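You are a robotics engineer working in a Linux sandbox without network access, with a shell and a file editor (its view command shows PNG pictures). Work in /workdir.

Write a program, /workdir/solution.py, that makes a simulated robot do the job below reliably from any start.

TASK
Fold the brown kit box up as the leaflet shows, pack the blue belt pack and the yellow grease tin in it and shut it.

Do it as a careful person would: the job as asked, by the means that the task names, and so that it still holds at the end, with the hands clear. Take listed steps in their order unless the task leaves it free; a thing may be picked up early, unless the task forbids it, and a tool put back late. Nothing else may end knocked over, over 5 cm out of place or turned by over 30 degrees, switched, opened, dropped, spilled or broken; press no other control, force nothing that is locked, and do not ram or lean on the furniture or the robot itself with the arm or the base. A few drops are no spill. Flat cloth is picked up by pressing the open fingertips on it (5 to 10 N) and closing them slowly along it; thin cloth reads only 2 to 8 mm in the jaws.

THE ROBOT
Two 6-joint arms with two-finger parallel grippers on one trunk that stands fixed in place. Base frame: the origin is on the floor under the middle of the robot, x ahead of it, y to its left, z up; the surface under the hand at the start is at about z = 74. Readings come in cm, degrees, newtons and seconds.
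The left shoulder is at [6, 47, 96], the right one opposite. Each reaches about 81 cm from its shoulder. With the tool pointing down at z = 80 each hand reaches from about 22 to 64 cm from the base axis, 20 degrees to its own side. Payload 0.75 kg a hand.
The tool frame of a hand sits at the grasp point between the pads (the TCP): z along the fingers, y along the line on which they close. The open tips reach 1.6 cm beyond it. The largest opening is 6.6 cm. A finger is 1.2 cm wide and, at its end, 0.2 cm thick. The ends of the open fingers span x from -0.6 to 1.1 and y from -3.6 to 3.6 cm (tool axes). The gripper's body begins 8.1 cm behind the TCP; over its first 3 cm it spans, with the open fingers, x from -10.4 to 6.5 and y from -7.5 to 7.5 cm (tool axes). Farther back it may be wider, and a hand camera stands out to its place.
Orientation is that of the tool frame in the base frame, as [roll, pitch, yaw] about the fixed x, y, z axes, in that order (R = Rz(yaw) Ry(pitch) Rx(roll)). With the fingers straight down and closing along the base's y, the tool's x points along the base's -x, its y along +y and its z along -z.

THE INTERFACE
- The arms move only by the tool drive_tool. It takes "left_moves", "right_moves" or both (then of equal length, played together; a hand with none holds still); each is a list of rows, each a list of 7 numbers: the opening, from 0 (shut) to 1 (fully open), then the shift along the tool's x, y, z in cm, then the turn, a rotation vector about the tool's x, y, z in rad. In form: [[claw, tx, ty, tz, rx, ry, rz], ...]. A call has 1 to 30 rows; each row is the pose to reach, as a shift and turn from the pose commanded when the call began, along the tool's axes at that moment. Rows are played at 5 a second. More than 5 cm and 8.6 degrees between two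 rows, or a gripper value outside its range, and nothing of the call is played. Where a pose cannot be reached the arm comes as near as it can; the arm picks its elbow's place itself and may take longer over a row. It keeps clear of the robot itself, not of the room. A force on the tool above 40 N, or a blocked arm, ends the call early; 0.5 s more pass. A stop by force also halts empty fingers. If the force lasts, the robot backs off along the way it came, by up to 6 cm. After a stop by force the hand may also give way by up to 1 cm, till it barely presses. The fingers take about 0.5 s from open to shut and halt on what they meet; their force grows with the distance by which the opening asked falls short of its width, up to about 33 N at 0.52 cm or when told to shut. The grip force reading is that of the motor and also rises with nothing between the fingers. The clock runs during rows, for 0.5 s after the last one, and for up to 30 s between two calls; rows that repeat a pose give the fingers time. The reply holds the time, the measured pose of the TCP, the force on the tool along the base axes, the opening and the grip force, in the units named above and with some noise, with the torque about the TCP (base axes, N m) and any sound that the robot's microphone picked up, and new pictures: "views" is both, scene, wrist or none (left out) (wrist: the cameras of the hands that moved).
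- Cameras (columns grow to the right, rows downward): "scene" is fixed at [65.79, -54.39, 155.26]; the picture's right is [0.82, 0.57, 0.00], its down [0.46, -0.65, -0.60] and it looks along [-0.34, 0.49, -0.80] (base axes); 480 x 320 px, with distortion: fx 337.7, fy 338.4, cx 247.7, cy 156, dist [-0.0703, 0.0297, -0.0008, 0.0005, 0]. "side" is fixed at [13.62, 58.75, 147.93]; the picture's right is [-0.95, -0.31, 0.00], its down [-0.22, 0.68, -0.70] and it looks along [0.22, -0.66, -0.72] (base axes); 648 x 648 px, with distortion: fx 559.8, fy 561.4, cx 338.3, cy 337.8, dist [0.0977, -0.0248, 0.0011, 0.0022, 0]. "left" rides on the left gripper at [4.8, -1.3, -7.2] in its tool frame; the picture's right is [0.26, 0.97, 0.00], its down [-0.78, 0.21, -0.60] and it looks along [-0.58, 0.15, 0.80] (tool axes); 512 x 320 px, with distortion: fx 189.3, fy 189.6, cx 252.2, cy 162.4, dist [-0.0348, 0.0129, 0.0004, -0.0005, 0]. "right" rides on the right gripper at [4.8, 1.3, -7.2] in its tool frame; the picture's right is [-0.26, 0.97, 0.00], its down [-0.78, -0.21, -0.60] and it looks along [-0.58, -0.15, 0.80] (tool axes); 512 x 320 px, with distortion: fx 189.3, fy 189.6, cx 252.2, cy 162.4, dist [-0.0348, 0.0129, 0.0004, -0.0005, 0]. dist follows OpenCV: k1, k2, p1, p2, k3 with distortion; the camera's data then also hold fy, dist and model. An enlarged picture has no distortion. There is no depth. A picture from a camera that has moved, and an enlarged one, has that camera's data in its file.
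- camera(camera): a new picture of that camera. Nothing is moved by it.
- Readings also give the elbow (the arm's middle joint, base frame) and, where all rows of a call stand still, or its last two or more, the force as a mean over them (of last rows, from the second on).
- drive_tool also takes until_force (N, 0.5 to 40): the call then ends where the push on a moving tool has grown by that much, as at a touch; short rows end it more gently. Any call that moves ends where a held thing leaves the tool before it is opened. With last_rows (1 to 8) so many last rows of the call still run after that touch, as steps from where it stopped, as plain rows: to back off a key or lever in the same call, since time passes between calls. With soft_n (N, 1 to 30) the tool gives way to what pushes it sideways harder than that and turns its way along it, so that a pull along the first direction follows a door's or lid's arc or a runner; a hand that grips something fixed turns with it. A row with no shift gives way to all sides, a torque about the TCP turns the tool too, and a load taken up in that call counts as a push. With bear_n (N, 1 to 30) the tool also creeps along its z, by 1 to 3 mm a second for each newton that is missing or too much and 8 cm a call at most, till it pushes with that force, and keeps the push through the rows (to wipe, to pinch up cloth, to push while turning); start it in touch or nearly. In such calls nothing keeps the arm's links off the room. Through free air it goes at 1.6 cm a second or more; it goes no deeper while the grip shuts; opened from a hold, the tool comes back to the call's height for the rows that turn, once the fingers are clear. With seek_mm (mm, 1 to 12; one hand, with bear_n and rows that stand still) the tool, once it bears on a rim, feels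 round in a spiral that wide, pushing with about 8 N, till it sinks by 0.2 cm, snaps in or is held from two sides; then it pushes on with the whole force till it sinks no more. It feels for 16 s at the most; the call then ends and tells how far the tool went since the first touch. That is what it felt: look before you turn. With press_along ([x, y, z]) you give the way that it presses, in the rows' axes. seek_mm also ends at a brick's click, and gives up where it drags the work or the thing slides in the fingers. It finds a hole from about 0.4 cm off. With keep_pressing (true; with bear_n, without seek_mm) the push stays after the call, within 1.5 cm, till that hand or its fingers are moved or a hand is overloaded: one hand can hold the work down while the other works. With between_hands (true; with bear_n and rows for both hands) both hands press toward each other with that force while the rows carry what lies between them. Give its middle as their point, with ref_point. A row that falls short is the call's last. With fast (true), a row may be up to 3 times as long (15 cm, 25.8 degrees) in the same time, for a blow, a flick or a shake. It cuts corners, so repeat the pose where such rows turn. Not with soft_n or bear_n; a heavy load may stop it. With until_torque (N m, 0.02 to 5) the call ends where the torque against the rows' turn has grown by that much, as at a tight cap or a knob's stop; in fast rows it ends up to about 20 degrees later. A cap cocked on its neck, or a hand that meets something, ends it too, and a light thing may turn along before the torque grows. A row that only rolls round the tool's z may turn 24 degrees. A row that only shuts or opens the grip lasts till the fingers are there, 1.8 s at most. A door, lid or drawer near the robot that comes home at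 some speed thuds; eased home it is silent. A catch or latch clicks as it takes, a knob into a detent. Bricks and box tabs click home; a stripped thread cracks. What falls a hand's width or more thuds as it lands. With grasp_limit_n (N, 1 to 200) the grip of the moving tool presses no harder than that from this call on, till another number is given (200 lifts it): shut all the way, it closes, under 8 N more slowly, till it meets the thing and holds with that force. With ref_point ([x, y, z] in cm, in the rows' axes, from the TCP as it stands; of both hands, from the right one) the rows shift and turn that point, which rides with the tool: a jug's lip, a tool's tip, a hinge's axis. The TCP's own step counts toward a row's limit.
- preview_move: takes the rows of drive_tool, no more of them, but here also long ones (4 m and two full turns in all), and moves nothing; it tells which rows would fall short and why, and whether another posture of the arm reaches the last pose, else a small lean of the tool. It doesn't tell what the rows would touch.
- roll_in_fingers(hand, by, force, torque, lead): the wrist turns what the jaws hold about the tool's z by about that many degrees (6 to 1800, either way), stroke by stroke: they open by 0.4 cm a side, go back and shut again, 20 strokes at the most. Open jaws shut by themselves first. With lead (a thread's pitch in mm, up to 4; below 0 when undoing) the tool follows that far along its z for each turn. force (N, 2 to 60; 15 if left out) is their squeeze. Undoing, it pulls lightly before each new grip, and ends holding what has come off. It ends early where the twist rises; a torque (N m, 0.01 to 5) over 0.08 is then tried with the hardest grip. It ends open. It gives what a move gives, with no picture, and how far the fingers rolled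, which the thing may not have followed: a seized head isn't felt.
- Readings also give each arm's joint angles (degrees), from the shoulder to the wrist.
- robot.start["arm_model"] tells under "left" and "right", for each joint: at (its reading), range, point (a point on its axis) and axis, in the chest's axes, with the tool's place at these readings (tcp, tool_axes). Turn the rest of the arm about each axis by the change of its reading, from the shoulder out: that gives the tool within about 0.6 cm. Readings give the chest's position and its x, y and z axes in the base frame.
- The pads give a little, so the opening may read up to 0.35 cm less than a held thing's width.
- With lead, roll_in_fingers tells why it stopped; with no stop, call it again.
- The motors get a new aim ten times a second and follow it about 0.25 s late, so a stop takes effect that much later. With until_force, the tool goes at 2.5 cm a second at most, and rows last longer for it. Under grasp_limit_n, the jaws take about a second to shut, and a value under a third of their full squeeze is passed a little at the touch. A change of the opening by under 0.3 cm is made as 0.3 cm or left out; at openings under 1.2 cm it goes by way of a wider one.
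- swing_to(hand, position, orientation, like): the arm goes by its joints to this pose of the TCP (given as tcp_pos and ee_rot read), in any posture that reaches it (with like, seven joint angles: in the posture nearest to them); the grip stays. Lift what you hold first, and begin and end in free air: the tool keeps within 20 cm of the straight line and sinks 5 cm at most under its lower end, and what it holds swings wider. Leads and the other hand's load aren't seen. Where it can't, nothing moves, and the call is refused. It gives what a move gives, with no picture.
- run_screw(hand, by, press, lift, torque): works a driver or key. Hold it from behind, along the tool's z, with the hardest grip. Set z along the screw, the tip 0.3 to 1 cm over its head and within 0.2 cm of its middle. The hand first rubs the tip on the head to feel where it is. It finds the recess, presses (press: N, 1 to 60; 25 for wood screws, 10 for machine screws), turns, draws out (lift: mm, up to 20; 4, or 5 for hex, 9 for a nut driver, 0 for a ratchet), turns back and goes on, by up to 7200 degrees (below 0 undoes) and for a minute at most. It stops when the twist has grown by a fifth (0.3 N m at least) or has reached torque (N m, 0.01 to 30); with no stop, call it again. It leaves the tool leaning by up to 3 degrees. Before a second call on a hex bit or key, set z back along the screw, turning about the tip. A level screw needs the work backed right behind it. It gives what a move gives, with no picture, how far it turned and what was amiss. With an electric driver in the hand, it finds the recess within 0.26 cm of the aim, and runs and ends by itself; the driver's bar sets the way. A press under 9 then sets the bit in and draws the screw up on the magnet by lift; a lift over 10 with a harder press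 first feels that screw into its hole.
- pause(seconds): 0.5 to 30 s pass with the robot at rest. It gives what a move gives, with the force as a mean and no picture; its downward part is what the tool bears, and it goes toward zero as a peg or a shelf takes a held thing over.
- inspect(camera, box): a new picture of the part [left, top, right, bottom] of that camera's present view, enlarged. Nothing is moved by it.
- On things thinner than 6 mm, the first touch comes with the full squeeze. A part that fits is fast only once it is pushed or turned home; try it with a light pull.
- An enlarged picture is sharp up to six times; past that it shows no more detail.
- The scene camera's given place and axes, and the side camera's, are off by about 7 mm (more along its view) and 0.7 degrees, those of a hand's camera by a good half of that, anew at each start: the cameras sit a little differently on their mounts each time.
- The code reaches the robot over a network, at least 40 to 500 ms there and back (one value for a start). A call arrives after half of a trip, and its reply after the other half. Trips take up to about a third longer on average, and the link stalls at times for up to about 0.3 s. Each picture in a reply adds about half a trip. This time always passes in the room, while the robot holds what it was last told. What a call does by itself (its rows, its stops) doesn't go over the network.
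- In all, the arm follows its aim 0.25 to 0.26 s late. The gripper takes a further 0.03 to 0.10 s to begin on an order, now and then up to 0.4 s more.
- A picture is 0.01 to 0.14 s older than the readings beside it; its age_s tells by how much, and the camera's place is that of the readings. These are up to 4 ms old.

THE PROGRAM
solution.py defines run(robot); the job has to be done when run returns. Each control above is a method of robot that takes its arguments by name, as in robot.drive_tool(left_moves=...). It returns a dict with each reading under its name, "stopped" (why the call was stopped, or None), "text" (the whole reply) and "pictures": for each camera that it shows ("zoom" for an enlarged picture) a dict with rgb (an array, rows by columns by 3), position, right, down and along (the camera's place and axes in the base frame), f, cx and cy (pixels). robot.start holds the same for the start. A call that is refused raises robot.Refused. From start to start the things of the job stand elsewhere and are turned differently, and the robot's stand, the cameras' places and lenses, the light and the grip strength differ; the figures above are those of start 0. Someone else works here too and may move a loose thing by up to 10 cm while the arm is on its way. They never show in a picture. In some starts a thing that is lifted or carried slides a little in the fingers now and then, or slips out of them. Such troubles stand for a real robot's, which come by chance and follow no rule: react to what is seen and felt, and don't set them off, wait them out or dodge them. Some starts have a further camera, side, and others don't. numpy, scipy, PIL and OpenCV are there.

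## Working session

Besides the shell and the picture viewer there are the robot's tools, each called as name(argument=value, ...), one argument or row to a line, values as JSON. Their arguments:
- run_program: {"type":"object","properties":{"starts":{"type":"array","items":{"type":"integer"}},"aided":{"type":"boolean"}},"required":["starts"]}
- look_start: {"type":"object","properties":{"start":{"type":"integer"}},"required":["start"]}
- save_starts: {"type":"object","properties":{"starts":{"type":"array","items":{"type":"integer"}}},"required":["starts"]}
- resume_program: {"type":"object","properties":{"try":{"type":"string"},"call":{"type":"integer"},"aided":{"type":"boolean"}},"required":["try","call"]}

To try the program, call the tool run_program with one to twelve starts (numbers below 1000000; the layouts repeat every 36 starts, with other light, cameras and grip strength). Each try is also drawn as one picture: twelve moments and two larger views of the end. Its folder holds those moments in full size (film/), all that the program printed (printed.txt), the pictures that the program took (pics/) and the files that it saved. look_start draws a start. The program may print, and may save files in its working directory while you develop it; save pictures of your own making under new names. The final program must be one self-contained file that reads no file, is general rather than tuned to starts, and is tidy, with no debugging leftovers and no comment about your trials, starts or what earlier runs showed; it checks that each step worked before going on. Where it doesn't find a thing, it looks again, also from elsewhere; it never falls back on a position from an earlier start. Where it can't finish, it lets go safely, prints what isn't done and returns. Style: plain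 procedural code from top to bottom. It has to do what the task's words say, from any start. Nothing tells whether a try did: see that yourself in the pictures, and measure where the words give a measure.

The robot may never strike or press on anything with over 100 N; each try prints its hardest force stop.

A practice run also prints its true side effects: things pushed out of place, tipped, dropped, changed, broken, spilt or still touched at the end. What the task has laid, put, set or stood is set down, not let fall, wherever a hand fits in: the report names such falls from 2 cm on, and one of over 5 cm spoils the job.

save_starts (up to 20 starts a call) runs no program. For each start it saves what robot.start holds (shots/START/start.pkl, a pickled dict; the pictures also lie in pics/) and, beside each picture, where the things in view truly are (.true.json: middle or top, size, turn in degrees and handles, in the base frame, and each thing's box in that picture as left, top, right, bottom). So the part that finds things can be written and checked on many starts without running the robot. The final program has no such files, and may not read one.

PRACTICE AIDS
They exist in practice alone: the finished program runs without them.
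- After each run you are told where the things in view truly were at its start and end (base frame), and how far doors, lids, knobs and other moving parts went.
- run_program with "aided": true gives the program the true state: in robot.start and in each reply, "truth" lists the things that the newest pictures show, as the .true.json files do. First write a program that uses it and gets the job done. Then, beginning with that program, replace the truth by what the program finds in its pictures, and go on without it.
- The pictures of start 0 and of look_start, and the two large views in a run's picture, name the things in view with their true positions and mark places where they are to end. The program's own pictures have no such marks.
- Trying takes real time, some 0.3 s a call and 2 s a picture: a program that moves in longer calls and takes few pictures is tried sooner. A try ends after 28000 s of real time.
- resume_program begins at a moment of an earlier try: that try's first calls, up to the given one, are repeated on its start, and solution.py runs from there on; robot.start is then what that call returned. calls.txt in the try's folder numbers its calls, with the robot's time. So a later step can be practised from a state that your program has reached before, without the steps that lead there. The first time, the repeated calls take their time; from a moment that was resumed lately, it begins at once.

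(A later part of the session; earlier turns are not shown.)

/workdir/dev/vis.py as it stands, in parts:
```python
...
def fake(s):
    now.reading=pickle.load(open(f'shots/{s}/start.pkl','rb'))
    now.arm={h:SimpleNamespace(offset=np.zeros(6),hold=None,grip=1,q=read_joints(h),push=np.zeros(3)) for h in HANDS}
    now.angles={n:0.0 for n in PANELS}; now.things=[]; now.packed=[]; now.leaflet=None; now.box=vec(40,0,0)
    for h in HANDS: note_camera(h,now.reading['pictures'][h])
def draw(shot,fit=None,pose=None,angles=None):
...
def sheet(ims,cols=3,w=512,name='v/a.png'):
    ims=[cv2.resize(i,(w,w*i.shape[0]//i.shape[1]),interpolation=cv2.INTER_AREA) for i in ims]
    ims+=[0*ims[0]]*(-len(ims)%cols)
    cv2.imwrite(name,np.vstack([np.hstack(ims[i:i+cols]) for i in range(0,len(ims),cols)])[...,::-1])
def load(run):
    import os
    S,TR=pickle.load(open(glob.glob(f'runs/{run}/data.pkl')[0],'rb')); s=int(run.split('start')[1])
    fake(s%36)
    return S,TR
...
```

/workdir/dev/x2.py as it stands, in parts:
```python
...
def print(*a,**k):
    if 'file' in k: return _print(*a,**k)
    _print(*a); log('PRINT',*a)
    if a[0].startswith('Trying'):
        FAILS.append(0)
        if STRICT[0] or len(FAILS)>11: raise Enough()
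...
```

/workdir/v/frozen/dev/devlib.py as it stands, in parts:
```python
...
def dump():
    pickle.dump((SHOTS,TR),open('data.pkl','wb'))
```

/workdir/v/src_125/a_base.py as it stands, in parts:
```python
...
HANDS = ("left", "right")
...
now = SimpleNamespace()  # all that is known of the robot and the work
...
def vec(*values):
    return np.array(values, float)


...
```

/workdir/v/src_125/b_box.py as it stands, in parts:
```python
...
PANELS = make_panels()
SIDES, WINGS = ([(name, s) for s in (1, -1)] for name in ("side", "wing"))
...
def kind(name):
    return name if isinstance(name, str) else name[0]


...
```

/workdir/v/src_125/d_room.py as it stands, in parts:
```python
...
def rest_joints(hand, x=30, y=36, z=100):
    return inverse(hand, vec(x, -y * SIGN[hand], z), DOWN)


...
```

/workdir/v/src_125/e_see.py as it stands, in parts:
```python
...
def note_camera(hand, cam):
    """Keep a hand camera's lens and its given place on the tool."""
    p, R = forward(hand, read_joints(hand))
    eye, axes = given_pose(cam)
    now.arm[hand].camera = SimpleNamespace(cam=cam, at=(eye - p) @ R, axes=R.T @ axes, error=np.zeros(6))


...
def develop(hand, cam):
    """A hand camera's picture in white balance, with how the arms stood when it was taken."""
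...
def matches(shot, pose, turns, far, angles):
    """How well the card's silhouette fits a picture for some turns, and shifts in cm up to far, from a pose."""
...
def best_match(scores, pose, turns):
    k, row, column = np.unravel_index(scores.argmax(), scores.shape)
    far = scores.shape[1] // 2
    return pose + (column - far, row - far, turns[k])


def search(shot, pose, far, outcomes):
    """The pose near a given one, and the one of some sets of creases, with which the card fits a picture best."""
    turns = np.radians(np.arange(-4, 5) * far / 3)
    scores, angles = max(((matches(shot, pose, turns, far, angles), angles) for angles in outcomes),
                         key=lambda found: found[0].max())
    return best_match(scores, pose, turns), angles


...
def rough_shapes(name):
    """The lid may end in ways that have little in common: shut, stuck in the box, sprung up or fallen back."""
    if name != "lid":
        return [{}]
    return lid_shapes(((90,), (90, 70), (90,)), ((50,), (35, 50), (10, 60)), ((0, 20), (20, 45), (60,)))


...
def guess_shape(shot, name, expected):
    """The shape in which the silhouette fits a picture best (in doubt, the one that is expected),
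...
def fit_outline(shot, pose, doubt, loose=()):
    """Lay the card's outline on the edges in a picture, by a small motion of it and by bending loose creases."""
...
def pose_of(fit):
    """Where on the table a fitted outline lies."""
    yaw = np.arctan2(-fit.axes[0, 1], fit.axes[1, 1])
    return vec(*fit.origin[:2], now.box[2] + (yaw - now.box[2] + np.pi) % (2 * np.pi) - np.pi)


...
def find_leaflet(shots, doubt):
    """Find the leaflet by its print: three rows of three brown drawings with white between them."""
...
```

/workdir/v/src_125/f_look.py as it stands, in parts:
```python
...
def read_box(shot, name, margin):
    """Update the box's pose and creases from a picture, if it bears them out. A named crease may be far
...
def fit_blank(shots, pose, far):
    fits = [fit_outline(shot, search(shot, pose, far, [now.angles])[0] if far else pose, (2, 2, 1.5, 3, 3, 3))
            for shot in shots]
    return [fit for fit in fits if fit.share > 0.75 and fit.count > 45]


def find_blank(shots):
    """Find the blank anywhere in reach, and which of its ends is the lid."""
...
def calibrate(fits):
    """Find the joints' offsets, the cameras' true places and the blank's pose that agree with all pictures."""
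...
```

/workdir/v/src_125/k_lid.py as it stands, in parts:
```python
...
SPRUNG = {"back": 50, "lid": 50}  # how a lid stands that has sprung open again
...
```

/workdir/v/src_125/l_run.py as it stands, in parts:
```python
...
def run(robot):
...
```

View /workdir/v/a.png

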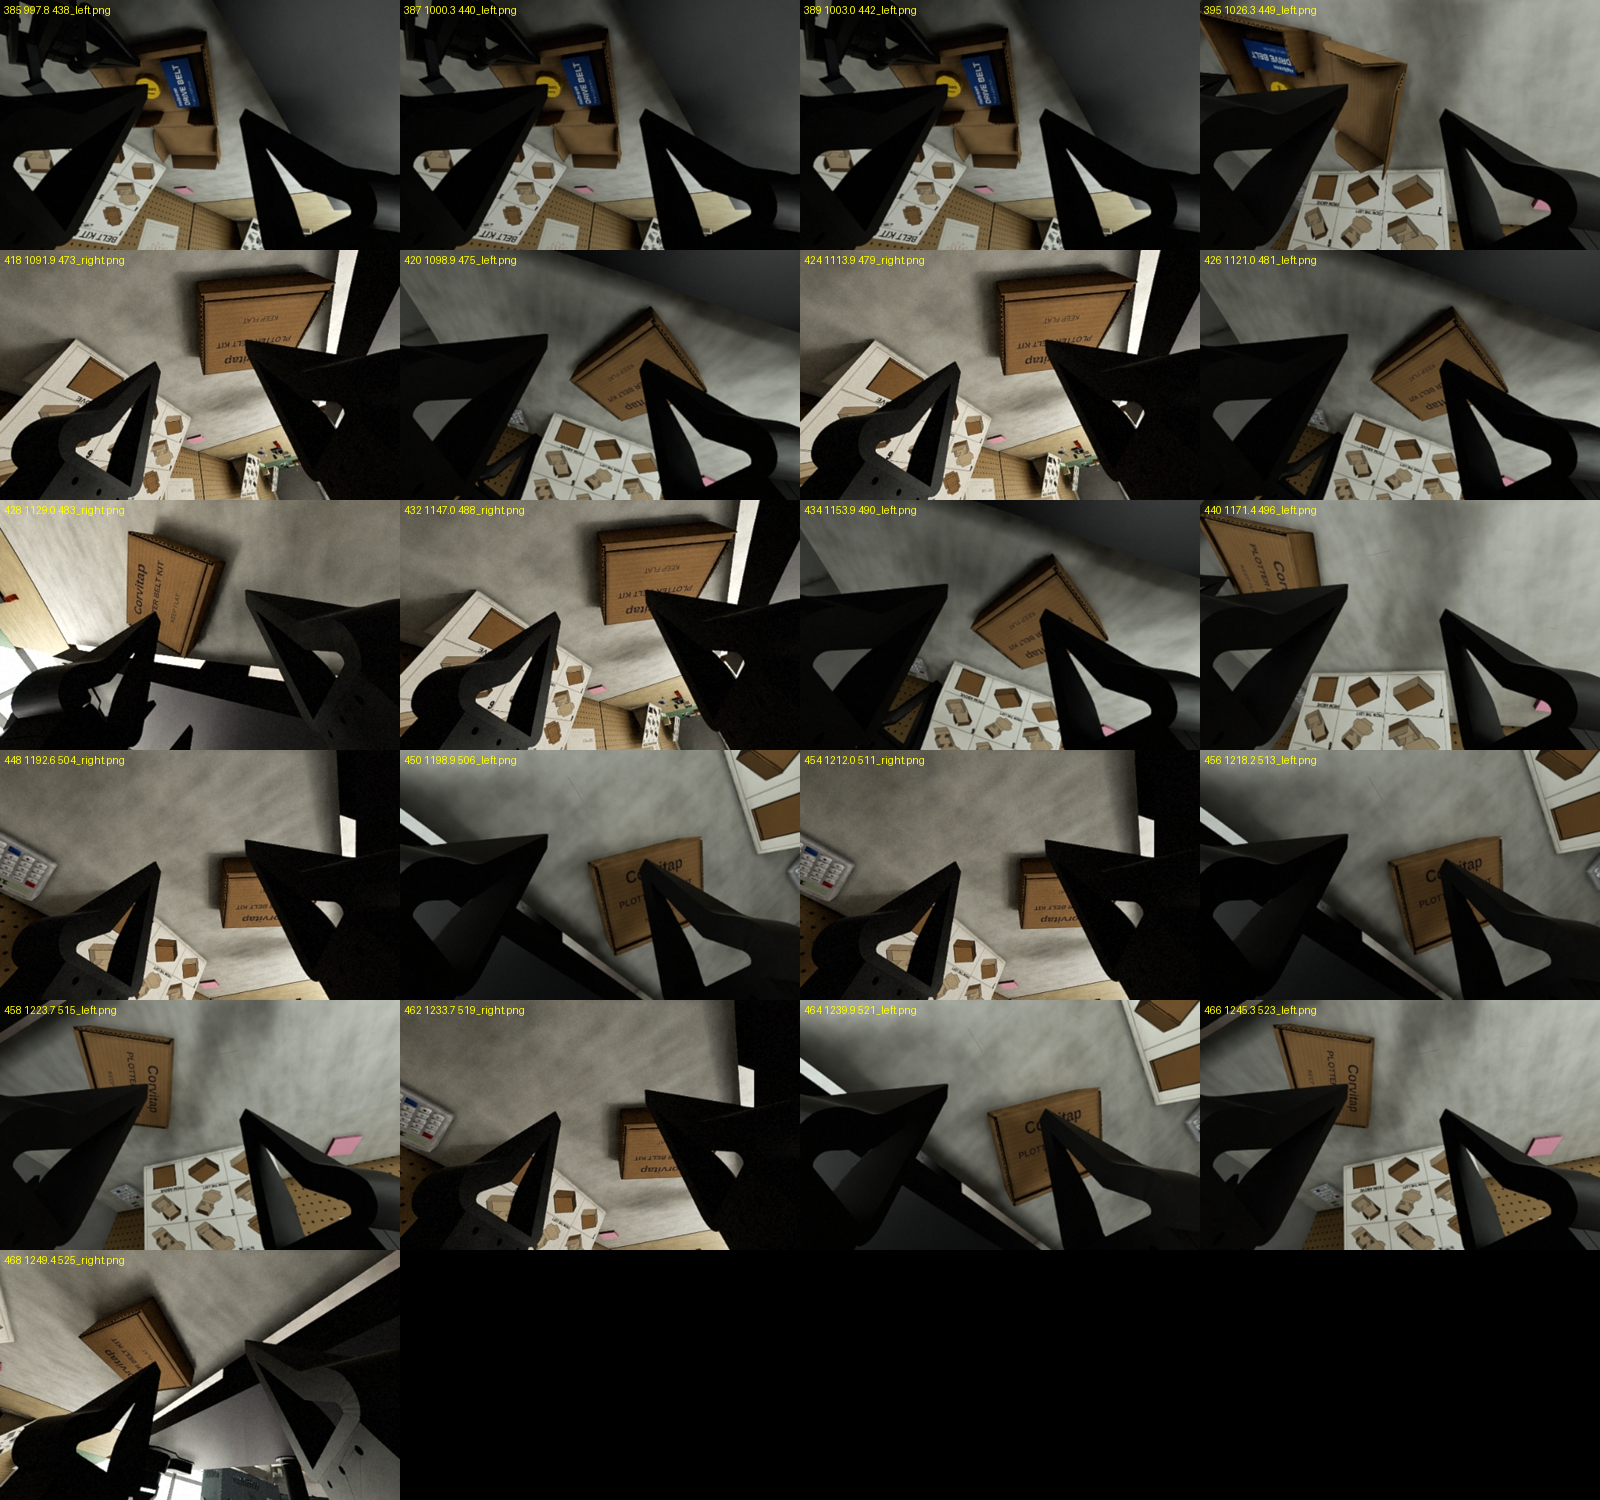

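```bash
cd /workdir; cat src/e_see.py; cat dev/lid1.py
```

```text
# ---------------------------------------------------------------- pictures

def project(cam, points):
    """Pixels of points that are given in the camera's axes."""
    z = np.maximum(points[..., 2], 0.01)
    x, y = points[..., 0] / z, points[..., 1] / z
    k1, k2, p1, p2, k3 = cam["dist"]
    r2 = np.minimum(x * x + y * y, 3)
    k = 1 + r2 * (k1 + r2 * (k2 + r2 * k3))
    return np.stack([cam["f"] * (x * k + 2 * p1 * x * y + p2 * (r2 + 2 * x * x)) + cam["cx"],
                     cam["fy"] * (y * k + p1 * (r2 + 2 * y * y) + 2 * p2 * x * y) + cam["cy"]], -1)


def sample(image, pixels, order=1):
    return map_coordinates(image, [pixels[..., 1], pixels[..., 0]], order=order)


def given_pose(cam):
    return vec(*cam["position"]), np.column_stack([cam["right"], cam["down"], cam["along"]])


def note_camera(hand, cam):
    """Keep a hand camera's lens and its given place on the tool."""
    p, R = forward(hand, read_joints(hand))
    eye, axes = given_pose(cam)
    now.arm[hand].camera = SimpleNamespace(cam=cam, at=(eye - p) @ R, axes=R.T @ axes, error=np.zeros(6))


def camera_pose(hand, q, error=None):
    camera = now.arm[hand].camera
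    error = camera.error if error is None else error
    p, R = forward(hand, q)
    return p + R @ (camera.at + camera.axes @ error[:3]), R @ (camera.axes @ turn(error[3:]))


def past_fingers(hand, width):
    """Which pixels of a hand's camera look past its own fingers."""
    camera = now.arm[hand].camera
    clear = np.zeros(camera.cam["rgb"].shape[:2], np.uint8)
    clear[2:-2, 2:-2] = 1
    finger = np.vstack([grid((-0.9, 1.4), (-0.3, 0.6), (1.9,)), grid((-2.6, 2.6), (-0.3, 3.5), (-4.5,))])
    for side in (1, -1):
        pixels = project(camera.cam, ((finger + (0, width / 2, 0)) * (1, side, 1) - camera.at) @ camera.axes)
        cv2.fillConvexPoly(clear, cv2.convexHull(pixels.astype(np.int32)), 0)
    return clear


def develop(hand, cam):
    """A hand camera's picture in white balance, with how the arms stood when it was taken."""
    rgb = cv2.GaussianBlur(cam["rgb"].astype(np.float32), (0, 0), 0.7) + 8
    tint = np.log(rgb / rgb[..., 1:2])
    grey = (rgb[..., 1] > 55) & (np.abs(tint[..., 0] - tint[..., 2]) < 0.3)
    if grey.any():
        rgb /= np.exp(np.median(tint[grey], axis=0))
    camera, other = now.arm[hand].camera, now.arm[OTHER[hand]]
    eye, axes = given_pose(cam)
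    R = axes @ camera.axes.T
    return SimpleNamespace(hand=hand, cam=cam, q=inverse(hand, eye - R @ camera.at, R), rgb=rgb,
                           warmth=np.log(rgb[..., 0] / rgb[..., 2]), brown=rgb[..., 0] - rgb[..., 2],
                           clear=past_fingers(hand, jaws(hand)) * (rgb.max(-1) > 34),
                           beside=balls(OTHER[hand], other.q, other.grip))


def shoot(hand):
    return develop(hand, now.robot.camera(camera=hand)["pictures"][hand])


def viewpoint(shot):
    return camera_pose(shot.hand, shot.q + now.arm[shot.hand].offset)


def pixels_of(shot, points):
    eye, axes = viewpoint(shot)
    return project(shot.cam, (points - eye) @ axes)


def in_sight(eye, points, beside):
    """Which points are hidden neither by the other arm, nor by the robot's plate, nor by the leaflet."""
    rays = points - eye
    along = np.maximum(unit(rays) @ (beside - eye).T, 0)
    free = (length(beside - eye) ** 2 - along ** 2 > (RADII + 1) ** 2).all(-1)
    free &= (eye[0] + rays[..., 0] * (PLATE[1] - eye[2]) / rays[..., 2] > PLATE[0]) | (points[..., 2] > PLATE[1])
    return free & np.all([leaflet_gap(eye + k * rays) > 0 for k in (0.7, 0.85, 1)], 0)


def cardness(shot, pixels):
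    """From -1 where a picture is grey to 1 where it has the colour of card; 0 where it doesn't tell."""
    return sample(np.clip((shot.warmth - 0.22) / 0.12, -1, 1) * shot.clear, pixels)


# ---------------------------------------------------------------- seeing the box

REACH = 45  # outlines are drawn this far from the box's middle


def make_rim():
    """Points along the panels' edges: their panel, and their place on both faces, twice a little apart."""
    names, points = [], []
    for name, panel in PANELS.items():
        for a, b in zip(panel.outline, np.roll(panel.outline, -1, 0)):
            for t in np.arange(0.35, length(b - a) - 0.25, 0.5):
                p, ahead = a + unit(b - a) * t, a + unit(b - a) * (t + 0.05)
                if not (p[1] < -18.8 and 3.1 < abs(p[0]) < 7.1):  # the tabs stand out here
                    names.append(list(PANELS).index(name))
                    points.append([(*spot, z) for z in (0, CARD) for spot in (p, ahead)])
    return np.array(names), np.array(points)


RIM_PANEL, RIM = make_rim()


def folded(panels, points, angles):
    turns, shifts = (np.array(column)[panels] for column in zip(*placements(angles).values()))
    return points @ np.swapaxes(turns, 1, 2) + shifts[:, None]


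def shadow(eye, points):
    """The places on the table that lie behind points, seen from an eye; all in the box frame."""
    return eye[:2] + (points[..., :2] - eye[:2]) * eye[2] / np.maximum(eye[2] - points[..., 2:], 3)


def silhouette(eye, angles, cell):
    """A map of the table in the box frame, with 1 where the card hides it from an eye."""
    mask = np.zeros((int(2 * REACH / cell) + 1,) * 2, np.uint8)
    for name, (A, b) in placements(angles).items():
        corners = np.array([(*spot, z) for spot in PANELS[name].outline for z in (0, CARD)]) @ A.T + b
        cv2.fillConvexPoly(mask, cv2.convexHull((16 * (shadow(eye, corners) + REACH) / cell).astype(np.int32)), 1, 8, 4)
    return mask


def outline(eye, angles):
    """The rim points that an eye sees against the table: panel, place when flat, place now, and the way out."""
    placed = folded(RIM_PANEL, RIM, angles)
    spots, mask = shadow(eye, placed), silhouette(eye, angles, 0.1)
    across = unit((spots[:, 1] - spots[:, 0]) @ vec(0, 1, -1, 0).reshape(2, 2) + 1e-9)
    found = []
    for out in (across, -across):
        face = 2 * (np.sum((spots[:, 2] - spots[:, 0]) * out, -1) > 0)
        each = np.arange(len(face))
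        covered = [sample(mask, (spots[each, face] + d * out + REACH) / 0.1, 0) for d in (-0.7, -0.2, 0.2, 0.6, 1.1)]
        keep = (np.transpose(covered) == (1, 1, 0, 0, 0)).all(-1)
        found.append([column[keep] for column in (RIM_PANEL, RIM[each, face], placed[each, face], out)])
    return [np.concatenate(column) for column in zip(*found)]


def ground(shot, pose, cell, reach=REACH):
    """What a picture says of card on the table round a pose, as a map."""
    R, t = box_axes(pose)
    steps = np.arange(int(2 * reach / cell) + 1) * cell - reach
    points = grid(steps, steps, (0,))[:, (1, 0, 2)] @ R.T + t
    told = cardness(shot, pixels_of(shot, points)) * in_sight(viewpoint(shot)[0], points, shot.beside)
    return told.reshape(len(steps), -1).astype(np.float32)


def matches(shot, pose, turns, far, angles):
    """How well the card's silhouette fits a picture for some turns, and shifts in cm up to far, from a pose."""
    told = ground(shot, (*pose[:2], 0), 1, REACH + far)
    scores = []
    for yaw in pose[2] + turns:
        R, t = box_axes((*pose[:2], yaw))
        mask = silhouette((viewpoint(shot)[0] - t) @ R, angles, 0.25).astype(np.float32)
        mask = cv2.warpAffine(mask, cv2.getRotationMatrix2D((4 * REACH,) * 2, -np.degrees(yaw), 1), mask.shape)
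        mask = cv2.blur(2 * mask - cv2.dilate(mask, np.ones((21, 21))), (4, 4))[::4, ::4]
        scores.append(cv2.matchTemplate(told, np.ascontiguousarray(mask), cv2.TM_CCORR))
    return np.array(scores)


def best_match(scores, pose, turns):
    k, row, column = np.unravel_index(scores.argmax(), scores.shape)
    far = scores.shape[1] // 2
    return pose + (column - far, row - far, turns[k])


def search(shot, pose, far, outcomes):
    """The pose near a given one, and the one of some sets of creases, with which the card fits a picture best."""
    turns = np.radians(np.arange(-4, 5) * far / 3)
    scores, angles = max(((matches(shot, pose, turns, far, angles), angles) for angles in outcomes),
                         key=lambda found: found[0].max())
    return best_match(scores, pose, turns), angles


def lid_shapes(*grids):
    return [dict(zip(("back", "lid", "flap"), shape)) for ranges in grids for shape in grid(*ranges)]


def rough_shapes(name):
    """The lid may end in ways that have little in common: shut, stuck in the box, sprung up or fallen back."""
    if name != "lid":
        return [{}]
    return lid_shapes(((90,), (90, 70), (90,)), ((50,), (35, 50), (10, 60)), ((0, 20), (20, 45), (60,)))


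def shapes(name):
    """The angles that a crease may have, together with those of the creases that bend along with it."""
    if name in ("front", "top"):
        return [rolled(*angles) for angles in grid(range(0, 91, 6), range(0, 181, 10))]
    if name == "back":
        return [{"back": back, "lid": lid} for back, lid in grid(range(0, 61, 6), range(0, 61, 6))]
    if name == "lid":
        return lid_shapes(((90,), range(54, 91, 6), (60, 90)), (range(0, 67, 6), range(6, 67, 6), (0, 30, 60)))
    if name in SIDES:  # creasing a side levers its ears back
        return [{name: angle, **ears_of(name, ears)} for angle, ears in grid(range(0, 101, 4), range(0, -51, -10))]
    return [{name: angle} for angle in np.arange(-52.0 if name in EARS else 0.0, 112, 4)]


def guess_shape(shot, name, expected):
    """The shape in which the silhouette fits a picture best (in doubt, the one that is expected),
    and by how many square cm it fits better than with the first crease at quite another angle."""
    told, eye, options = ground(shot, now.box, 0.3), in_box(viewpoint(shot)[0]), shapes(name)
    angles, expected = np.array([list(shape.values()) for shape in options]), [expected[key] for key in options[0]]
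    scores = 0.3 ** 2 * vec(*(np.sum(told * silhouette(eye, {**now.angles, **shape}, 0.3)) for shape in options))
    best = np.argmax(scores - np.abs(angles - expected) @ (0.04, 0.1, 0.1)[:len(expected)])
    possible = angles[:, 0] <= (90 if name == "lid" else max(expected[0], 50))
    rivals = possible & (np.abs(angles[:, 0] - angles[best, 0]) > 25)
    return options[best], scores[best] - scores[rivals].max(initial=-np.inf)


def find_edges(shot, pixels, normals, reach):
    """The nearest fall from brown to grey across each of some places in a picture, and whether there is one."""
    steps = np.arange(-reach - 1, reach + 1.01, 0.5)
    lines = pixels[:, None] + normals[:, None] * steps[:, None]
    profile = sample(shot.brown, lines)
    fall = profile[:, :-4] - profile[:, 4:]
    inside, outside = (cardness(shot, lines[:, 2:-2] + d * normals[:, None]) for d in (-2.5, 3))
    best = np.clip((fall * (inside > 0) * (outside < 0)).argmax(1), 1, fall.shape[1] - 2)
    before, peak, after = (fall[np.arange(len(best)), best + k] for k in (-1, 0, 1))
    fine = np.clip((before - after) / (2 * (before - 2 * peak + after) - 1e-6), -1, 1)
    edges = pixels + normals * (steps[best + 2] + fine / 2)[:, None]
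    return edges, (peak > 5) & (cardness(shot, edges - 2.5 * normals) > 0) & (cardness(shot, edges + 3 * normals) < 0)


def fit_outline(shot, pose, doubt, loose=()):
    """Lay the card's outline on the edges in a picture, by a small motion of it and by bending loose creases."""
    R, t = box_axes(pose)
    eye, axes = viewpoint(shot)
    doubt = np.r_[doubt, np.full(len(loose), 4.0)]

    def bent(x):
        return {**now.angles, **{name: now.angles[name] + change for name, change in zip(loose, x[6:])}}

    def pixels(x, points):
        return project(shot.cam, ((points @ turn(np.radians(x[3:6])).T + x[:3]) @ R.T + t - eye) @ axes)

    def misses(x):
        at = pixels(x, folded(panels[good], flat[good, None], bent(x))[:, 0])
        return np.r_[np.sum((at - edges[good]) * normals[good], -1), x / doubt]

    x = np.zeros(len(doubt))
    for reach in (12, 7, 4, 2.5):
        local_eye = ((eye - t) @ R - x[:3]) @ turn(np.radians(x[3:6]))
        panels, flat, points, out = outline(local_eye, bent(x))
        behind = shadow(local_eye, points)
        at, ahead, outside = (pixels(x, np.c_[behind + d, np.zeros(len(out))])
                              for d in (0, out[:, ::-1] * (-0.05, 0.05), 0.1 * out))
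        normals = unit((ahead - at)[:, ::-1] * (1, -1) + 1e-9)
        normals *= np.sign(np.sum(normals * (outside - at), -1))[:, None]
        shown = sample(shot.clear, at + 4 * normals, 0) * sample(shot.clear, at - 3 * normals, 0) > 0
        shown &= in_sight(eye, points @ R.T + t, shot.beside)
        edges, good = find_edges(shot, at, normals, reach)
        good &= shown
        fit = least_squares(misses, x, loss="cauchy", f_scale=max(0.5, reach / 4), x_scale=doubt, xtol=1e-3, ftol=1e-4)
        x = fit.x
    close = np.abs(fit.fun[:-len(x)]) < 1.2
    return SimpleNamespace(shot=shot, axes=R @ turn(np.radians(x[3:6])), origin=t + R @ x[:3], angles=bent(x),
                           information=fit.jac.T @ fit.jac, count=close.sum(), share=close.sum() / (shown.sum() + 5))


def pose_of(fit):
    """Where on the table a fitted outline lies."""
    yaw = np.arctan2(-fit.axes[0, 1], fit.axes[1, 1])
    return vec(*fit.origin[:2], now.box[2] + (yaw - now.box[2] + np.pi) % (2 * np.pi) - np.pi)


# ---------------------------------------------------------------- seeing the leaflet and the loose things

SIZES = {"belt pack": vec(10, 4.8, 2), "grease tin": vec(4.7, 4.7, 2)}


def find_leaflet(shots, doubt):
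    """Find the leaflet by its print: three rows of three brown drawings with white between them."""
    def slope(yaw):
        return rot_z(yaw) @ turn((np.radians(63), 0, 0))

    drawings = (grid((-13.3, 0, 13.3), (4.7, 13.9, 22.8), (0,))[:, None] + grid((-1.3, 1.3), (-1, 1), (0,)))
    white = np.vstack([grid((-19.7, -6.7, 6.7, 19.7), np.linspace(1.5, 26, 7), (0,)),
                       grid((-16, -11, -3, 3, 11, 16), (9.3, 18.4), (0,))])
    spots = np.vstack([drawings.reshape(-1, 3), white])
    signs = np.where(np.arange(len(spots)) < 36, 1, -1)

    def scores(poses):
        points = (poses * (1, 1, 0) + UP * TABLE)[:, None] + spots @ np.swapaxes(slope(poses[:, 2]), 1, 2)
        told = np.array([cardness(shot, pixels_of(shot, points)) for shot in shots])
        return (told.sum(0) / (np.abs(told).sum(0) + 0.5)) @ signs / len(spots)

    poses = grid(np.arange(36, 80, 2.0), np.arange(-30, 54, 2.0), np.radians(np.arange(-126, -20, 7)))
    for size in (1, 0.4, 0):
        merit = scores(poses)
        best = poses[np.argsort(-merit)[:8]]
        poses = (best[:, None] + size * grid(*[np.linspace(-1.4, 1.4, 5)] * 2, np.radians(np.linspace(-4, 4, 5))))
        poses = poses.reshape(-1, 3)
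    x, y, yaw = best.mean(0)
    return SimpleNamespace(foot=vec(x, y, TABLE), axes=slope(yaw), doubt=doubt)


def spot_thing(shot, name):
    """The pose of the belt pack or the grease tin where a picture shows all of it, else None."""
    red, green, blue = np.moveaxis(shot.rgb, -1, 0)
    tinted = (blue > 1.45 * red) & (blue > 1.2 * green) if name == "belt pack" else (green > 2.2 * blue) & (red > green)
    mask = cv2.morphologyEx((tinted * shot.clear).astype(np.uint8), cv2.MORPH_CLOSE, np.ones((3, 3)))
    (eye, axes), cam, size = viewpoint(shot), shot.cam, SIZES[name]
    lens = vec(cam["f"], 0, cam["cx"], 0, cam["fy"], cam["cy"], 0, 0, 1).reshape(3, 3)
    fingers = 1 - past_fingers(shot.hand, OPENING)
    for contour in sorted(cv2.findContours(mask, cv2.RETR_EXTERNAL, cv2.CHAIN_APPROX_NONE)[0], key=len)[:-6:-1]:
        hull = cv2.convexHull(contour)[:, 0]
        slopes = cv2.undistortPoints(hull[:, None].astype(float), lens, vec(*cam["dist"]))[:, 0]
        rays = np.c_[slopes, np.ones(len(hull))] @ axes.T
        if len(contour) < 30 or rays[:, 2].max() > -0.3 or sample(cv2.dilate(fingers, np.ones((5, 5))), hull, 0).any():
            continue
        points = eye + rays * (TABLE + size[2] / 2 - eye[2]) / rays[:, 2:]
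        centre, sides, angle = cv2.minAreaRect(points[:, :2].astype(np.float32))
        excess = np.sort(sides)[::-1] - size[:2]
        if excess.min() > -0.9 and excess.max() < 2.2 and in_sight(eye, points, shot.beside).all():
            pose = vec(*centre, np.radians(angle + 90 * (sides[0] < sides[1])))
            return SimpleNamespace(name=name, size=size, pose=pose, slant=length(eye[:2] - centre) / (eye[2] - TABLE))
    return None


def find_steps(shots, heading, inward, across):
    """Straight steps in brightness that all pictures put in the same place of the table's plane, among some
    distances along a heading: how strong the strongest is, and the distances of the strong ones."""
    points = (grid(inward, across, (TABLE,)) @ rot_z(heading).T).reshape(len(inward), -1, 3)
    total, count = 0, 0
    for shot in shots:
        pixels = pixels_of(shot, points)
        grey = (cardness(shot, pixels) < -0.5) & in_sight(viewpoint(shot)[0], points - (2.5, 0, 0), shot.beside)
        light = np.log(sample(shot.rgb[..., 1], pixels) + 1)
        both = grey[:-4] & grey[4:]
        total, count = total + both * np.clip(light[4:] - light[:-4], -0.2, 0.2), count + both
    strength = np.abs(total / (count + 1)).sum(1) / ((count > 0).sum(1) + 8)
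    return strength.max(), inward[2:-2][strength >= 0.65 * strength.max()]


def find_table(shots):
    """The table's near edge, which may lie behind the robot's shadow, and its right one."""
    def edges(heading):
        ahead, left = (lying @ rot_z(heading))[:, :2].T
        near = find_steps(shots, heading, ahead.min() + np.arange(-24, 7, 0.3), left.mean() + np.arange(-45, 25, 2))
        right = find_steps(shots, heading + np.pi / 2, left.min() + np.arange(-36, -3, 0.3),
                           np.arange(-25, 7) - ahead.mean())
        return near[0] + right[0], heading, near[1].min() + 0.5, right[1].max()

    R, t = box_axes()
    lying = np.vstack([card_points() @ R.T + t] + [vec(*thing.pose[:2], TABLE) for thing in now.things])
    facing = np.arctan2(*now.leaflet.axes[1::-1, 1])
    _, heading, *corner = max(map(edges, facing + np.radians(np.arange(-18, 19, 1.5))))
    return SimpleNamespace(inward=rot_z(heading)[:, :2], corner=vec(*corner))


exec(open('dev/vis.py').read())
import glob,re
T=lambda f:float(re.findall(r'([\d.]+)\.pkl',f)[0])
ims=[]
for run in sys.argv[1:]:
    S,TR=load(run); st=pickle.load(open(max(glob.glob(f'runs/{run}/ck_*.pkl'),key=T),'rb'))
    for i,x in enumerate(S):
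        if x[5]['lid']!=50: continue
        vars(now).update({k:v for k,v in st.items() if k!='arm'})
        for h in HANDS: note_camera(h,[s for s in S if s[0]==h][0][1]) if 0 else None
        for h in HANDS: now.arm[h].camera=st['arm'][h].camera; now.arm[h].camera.cam=x[1] if h==x[0] else now.arm[h].camera.cam
        shot=redo(x,True); box,ang=now.box.copy(),dict(now.angles); o=[]
        for lid in (93,86,79,72):
            now.angles={**ang,'back':88,'lid':lid,'flap':88}; now.box=search(shot,box,3,[now.angles])[0]
            fit=fit_outline(shot,now.box,(1,1,0.15,0.25,0.25,3)); o.append('%d: %.2f/%d'%(lid,fit.share,fit.count))
            if lid==93: f93=fit
        now.box,now.angles=box,ang; ok=read_box(shot,'lid',5)
        print(run,i,x[0],in_box(viewpoint(shot)[0]).round(),*o,'| read',ok,round(now.angles['back']),round(now.angles['lid']))
        ims.append(draw(shot,f93))
sheet(ims[:9],3,420)
```

save_starts(
  starts=[36012],
)

```text
shots/36012: start.pkl, pics/000_scene.true.json, pics/000_right.true.json, pics/000_left.true.json, pics/000_side.true.json
```

```bash
cd /workdir; cat dev/vis.py; cat runs/125_start36012/pics/473_right.json; grep -n "def read_joints" -A8 src/*.py; grep -n "def take_over" -A16 src/*.py;  grep -n "def rest_joints" -A8 src/*.py; grep -n "def jaws" -A4 src/*.py; grep -n "^SPAN" src/*.py
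```

```text
import pickle,glob,sys,time
for f in sorted(glob.glob('src/[a-y]_*.py')): exec(open(f).read())
np.set_printoptions(precision=2,suppress=True,linewidth=200)
def fake(s):
    now.reading=pickle.load(open(f'shots/{s}/start.pkl','rb'))
    now.arm={h:SimpleNamespace(offset=np.zeros(6),hold=None,grip=1,q=read_joints(h),push=np.zeros(3)) for h in HANDS}
    now.angles={n:0.0 for n in PANELS}; now.things=[]; now.packed=[]; now.leaflet=None; now.box=vec(40,0,0)
    for h in HANDS: note_camera(h,now.reading['pictures'][h])
def draw(shot,fit=None,pose=None,angles=None):
    im=np.clip(shot.rgb-8,0,255).astype(np.uint8); im[shot.clear==0]=im[shot.clear==0]//2+np.uint8([0,0,70])
    im=cv2.resize(im,None,fx=2,fy=2)
    R,t=(fit.axes,fit.origin) if fit else box_axes(pose)
    eye=viewpoint(shot)[0]
    _,_,P,_=outline((eye-t)@R,fit.angles if fit else angles or now.angles)
    for u in pixels_of(shot,P@R.T+t):
        if np.abs(u).max()<2000: cv2.circle(im,(int(2*u[0]+1),int(2*u[1]+1)),1,(255,0,0),-1)
    return im
def sheet(ims,cols=3,w=512,name='v/a.png'):
    ims=[cv2.resize(i,(w,w*i.shape[0]//i.shape[1]),interpolation=cv2.INTER_AREA) for i in ims]
    ims+=[0*ims[0]]*(-len(ims)%cols)
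    cv2.imwrite(name,np.vstack([np.hstack(ims[i:i+cols]) for i in range(0,len(ims),cols)])[...,::-1])
def load(run):
    import os
    S,TR=pickle.load(open(glob.glob(f'runs/{run}/data.pkl')[0],'rb')); s=int(run.split('start')[1])
    fake(s%36)
    return S,TR
def redo(x,cal=False):
    hand,cam,qs,grips,box,angles,cals=x
    for h in HANDS:
        now.arm[h].q=qs[h]; now.arm[h].grip=grips[h]
        if cal: now.arm[h].offset,now.arm[h].camera.error=cals[h]
    if cal: now.box=box.copy(); now.angles=dict(angles)
    return develop(hand,cam)
{"position": [36.23, -16.89, 98.99], "right": [-0.8086, 0.5699, 0.1457], "down": [0.4574, 0.4535, 0.7649], "along": [0.3699, 0.6852, -0.6274], "f": 189.3, "cx": 252.2, "cy": 162.4, "fy": 189.6, "dist": [-0.0348, 0.0129, 0.0004, -0.0005, 0], "model": "radial", "age_s": 0.032}src/c_move.py:8:def read_joints(hand):
src/c_move.py-9-    """The motors' angles, taken from the TCP's reading since that has more digits."""
src/c_move.py-10-    r = now.reading
src/c_move.py-11-    rough = np.radians(np.delete(r[hand + "_joint angles"], 2))
src/c_move.py-12-    R = Rotation.from_euler("xyz", r[hand + "_ee_rot"], degrees=True).as_matrix()
src/c_move.py-13-    fine = inverse(hand, vec(*r[hand + "_tcp_pos"]), R)
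src/c_move.py-14-    return fine if np.abs(fine - rough).max() < 0.005 else rough
src/c_move.py-15-
src/c_move.py-16-
src/c_move.py:31:def take_over(hand, retreats=5):
src/c_move.py-32-    """Start following an arm from where it rests; a swing on the spot makes its commanded pose known.
src/c_move.py-33-    Right next to the robot's own body that is refused, and the hand has to step away first."""
src/c_move.py-34-    arm = now.arm[hand]
src/c_move.py-35-    q = read_joints(hand)
src/c_move.py-36-    p, R = forward(hand, q - SAG * weight_torques(hand, q))
src/c_move.py-37-    try:
src/c_move.py-38-        now.reading = now.robot.swing_to(hand=hand, position=p.tolist(),
src/c_move.py-39-                                         orientation=Rotation.from_matrix(R).as_euler("xyz", degrees=True).tolist())
src/c_move.py-40-    except now.robot.Refused:
src/c_move.py-41-        if not retreats:
src/c_move.py-42-            raise
src/c_move.py-43-        away = [arm.grip, *((1.5 * AHEAD + 1.2 * UP) @ R).tolist(), 0, 0, 0]
src/c_move.py-44-        now.reading = now.robot.drive_tool(**{hand + "_moves": [away, away]}, views="none")
src/c_move.py-45-        return take_over(hand, retreats - 1)
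src/c_move.py-46-    arm.commanded = p, R
src/c_move.py-47-    arm.q = true_joints(hand)
src/d_room.py:121:def rest_joints(hand, x=30, y=36, z=100):
src/d_room.py-122-    return inverse(hand, vec(x, -y * SIGN[hand], z), DOWN)
src/d_room.py-123-
src/d_room.py-124-
src/d_room.py-125-def ways_out(hand, q, grip):
src/d_room.py-126-    """Short paths from a posture up into free air."""
src/d_room.py-127-    p, R = forward(hand, q)
src/d_room.py-128-    start = step(q, grip)
src/d_room.py-129-    yield [start]
src/c_move.py:21:def jaws(hand):
src/c_move.py-22-    return now.reading[hand + "_gripper_width"]
src/c_move.py-23-
src/c_move.py-24-
src/c_move.py-25-def tip_at(hand, side=0):
src/h_shift.py:6:SPAN = vec(1, 1, 22)  # how far the card's ends go for each change of its pose
```

```bash
cd /workdir; cat > dev/replay.py <<'E'
exec(open('dev/vis.py').read())
import json,os
from PIL import Image
def pic(p):
    c=json.load(open(p[:-4]+'.json')); c['rgb']=np.array(Image.open(p).convert('RGB')); return ('left' if 'left' in p else 'right'),c
def shot_of(p):
    h,c=pic(p)
    for k in HANDS: now.arm[k].q=rest_joints(k,z=107); now.arm[k].grip=1
    return develop(h,c)
def setup(run):
    s=int(run.split('start')[1])
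    fake(s if os.path.exists(f'shots/{s}') else s%36); now.locked=[]
    for h in HANDS: note_camera(h,{**now.reading['pictures'][h]})
    P=sorted(p for p in glob.glob(f'runs/{run}/pics/*.png') if not os.path.basename(p).startswith('000'))
    ck=f'v/cal_{run}.pkl'
    if os.path.exists(ck):
        vars(now).update(pickle.load(open(ck,'rb'))); return P
    shots=[shot_of(p) for p in P[:22]]
    calibrate(find_blank(shots[:10])); now.leaflet=find_leaflet(shots[:10],2.5)
    calibrate(fit_blank(shots,now.box,3)); fits=fit_blank(shots,now.box,0); calibrate(fits)
    now.leaflet=None; now.leaflet=find_leaflet(shots,0.6)
    pickle.dump(dict(vars(now)),open(ck,'wb'))
    return P
def folded_state():
    now.angles=dict.fromkeys(PANELS,90.0)
    now.locked=[name for name in PANELS if kind(name) in ("front", "top", "inner", "side")]+[("ear", s, -1) for s in (1, -1)]
E
cat > dev/r1.py <<'E'
exec(open('dev/replay.py').read())
P=setup('125_start36012'); print(now.box, [np.degrees(now.arm[h].offset) for h in HANDS])
folded_state(); now.angles.update(back=20,lid=10,flap=70)
g=lambda n:shot_of([p for p in P if os.path.basename(p).startswith(str(n))][0])
now.angles.update(back=0,lid=0,flap=75)
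s=g(438)
middle,turns=vec(38,5,0),np.radians(np.arange(0,360,5))
now.box=best_match(matches(s,middle,turns,26,now.angles),middle,turns)
for n,name in ((438,WINGS[0]),(440,WINGS[1]),(442,None),(449,'back')):
    if name=='back': now.angles['back']=20
    s=g(n); ok=read_box(s,name,5); print(n,ok,now.box[:2],np.degrees(now.box[2]),{k:round(v) for k,v in now.angles.items() if k not in now.locked})
now.angles.update(SPRUNG)
box,ang=now.box.copy(),dict(now.angles)
pickle.dump((box,ang),open('v/st12.pkl','wb'))
ims=[]
for n in (473,475,483,488,490,506):
    s=g(n); now.box,now.angles=box,ang
    for far in (3,12):
        now.box,now.angles=box,ang
        now.box,expected=search(s,now.box,far,[{**now.angles,**shape} for shape in rough_shapes('lid')])
        print(n,far,'search',now.box[:2],round(np.degrees(now.box[2])),[expected[k] for k in ('back','lid','flap')],end=' ')
        for _ in range(2):
            shape,better=guess_shape(s,'lid',expected); now.angles={**now.angles,**shape}
            loose = [crease for crease, angle in now.angles.items() if angle != 0 and crease not in now.locked]
            fit=fit_outline(s,now.box,(1,1,0.15,0.25,0.25,3),loose); now.box=pose_of(fit)
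            print('|',[int(v) for v in shape.values()],round(better,1),round(fit.share,2),fit.count,now.box[:2],round(np.degrees(now.box[2])),end=' ')
        print()
    ims.append(draw(s,fit))
sheet(ims,3,512)
E
time python3 dev/r1.py
```

```text
[32.91  6.84  5.77] [array([-1.16, -0.44,  0.33,  2.25,  3.22,  1.2 ]), array([ 0.65,  0.13, -0.22, -1.13,  2.29, -2.36])]
438 True [32.53  1.29] 330.7876427705204 {'floor': 90, 'back': 0, 'lid': 0, 'flap': 67, ('ear', 1, 1): 91, ('wing', 1): 90, ('ear', -1, 1): 90, ('wing', -1): 92}
440 True [32.53  1.27] 330.7451181511574 {'floor': 90, 'back': 0, 'lid': 0, 'flap': 66, ('ear', 1, 1): 91, ('wing', 1): 90, ('ear', -1, 1): 90, ('wing', -1): 93}
442 True [32.52  1.23] 330.74441211255686 {'floor': 90, 'back': 0, 'lid': 0, 'flap': 66, ('ear', 1, 1): 91, ('wing', 1): 90, ('ear', -1, 1): 90, ('wing', -1): 92}
449 True [32.42  0.71] 330.20179930577956 {'floor': 90, 'back': 22, 'lid': -1, 'flap': 66, ('ear', 1, 1): 91, ('wing', 1): 89, ('ear', -1, 1): 90, ('wing', -1): 93}
473 3 search [33.42  0.71] 330 [np.float64(90.0), np.float64(90.0), np.float64(90.0)] | [90, 84, 90] 276.3 0.65 91 [32.68  1.09] 331 | [90, 90, 90] 246.7 0.63 92 [32.67  1.1 ] 331 
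473 12 search [33.42  0.71] 330 [np.float64(90.0), np.float64(90.0), np.float64(90.0)] | [90, 84, 90] 276.3 0.65 91 [32.68  1.09] 331 | [90, 90, 90] 246.7 0.63 92 [32.67  1.1 ] 331 
475 3 search [32.42  0.71] 333 [np.float64(0.0), np.float64(45.0), np.float64(60.0)] | [0, 42, 60] -4.1 0.92 94 [32.49  0.97] 331 | [0, 36, 60] -3.2 0.92 94 [32.49  0.97] 331 
475 12 search [32.42  0.71] 334 [np.float64(20.0), np.float64(20.0), np.float64(60.0)] | [18, 18, 60] -2.7 0.92 93 [32.49  0.97] 331 | [12, 18, 60] -3.2 0.92 94 [32.49  0.97] 331 
483 3 search [33.42  0.71] 329 [np.float64(90.0), np.float64(90.0), np.float64(90.0)] | [90, 84, 90] 438.7 0.72 126 [32.74  1.02] 331 | [90, 90, 90] 409.5 0.68 117 [32.72  1.  ] 331 
483 12 search [33.42  0.71] 330 [np.float64(90.0), np.float64(90.0), np.float64(90.0)] | [90, 84, 90] 440.9 0.66 115 [32.72  0.99] 331 | [90, 90, 90] 401.1 0.69 119 [32.75  1.05] 331 
488 3 search [33.42  0.71] 330 [np.float64(90.0), np.float64(90.0), np.float64(90.0)] | [90, 84, 90] 272.8 0.71 93 [32.64  1.03] 331 | [90, 90, 90] 237.6 0.68 89 [32.63  1.02] 331 
488 12 search [33.42  0.71] 330 [np.float64(90.0), np.float64(90.0), np.float64(90.0)] | [90, 84, 90] 272.8 0.71 93 [32.64  1.03] 331 | [90, 90, 90] 237.6 0.68 89 [32.63  1.02] 331 
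490 3 search [32.42  0.71] 333 [np.float64(20.0), np.float64(20.0), np.float64(60.0)] | [18, 18, 60] -2.9 0.91 95 [32.47  0.98] 331 | [12, 18, 60] -2.9 0.91 96 [32.48  0.99] 331 
490 12 search [32.42  0.71] 334 [np.float64(20.0), np.float64(20.0), np.float64(60.0)] | [24, 18, 60] -2.7 0.91 95 [32.47  0.98] 331 | [12, 18, 60] -2.9 0.91 96 [32.48  0.99] 331 
506 3 search [31.42 -1.29] 333 [np.float64(50.0), np.float64(35.0), np.float64(10.0)] | [90, 90, 60] 85.0 0.49 85 [32.51  0.34] 331 | [90, 90, 60] 121.8 0.97 190 [32.89  1.12] 330 
506 12 search [32.42  1.71] 330 [np.float64(90.0), np.float64(70.0), np.float64(90.0)] | [90, 84, 90] 176.5 0.97 200 [32.89  1.12] 331 | [90, 90, 90] 171.2 0.97 190 [32.89  1.12] 330 
real	0m41.546s
user	0m41.257s
sys	0m1.891s
```

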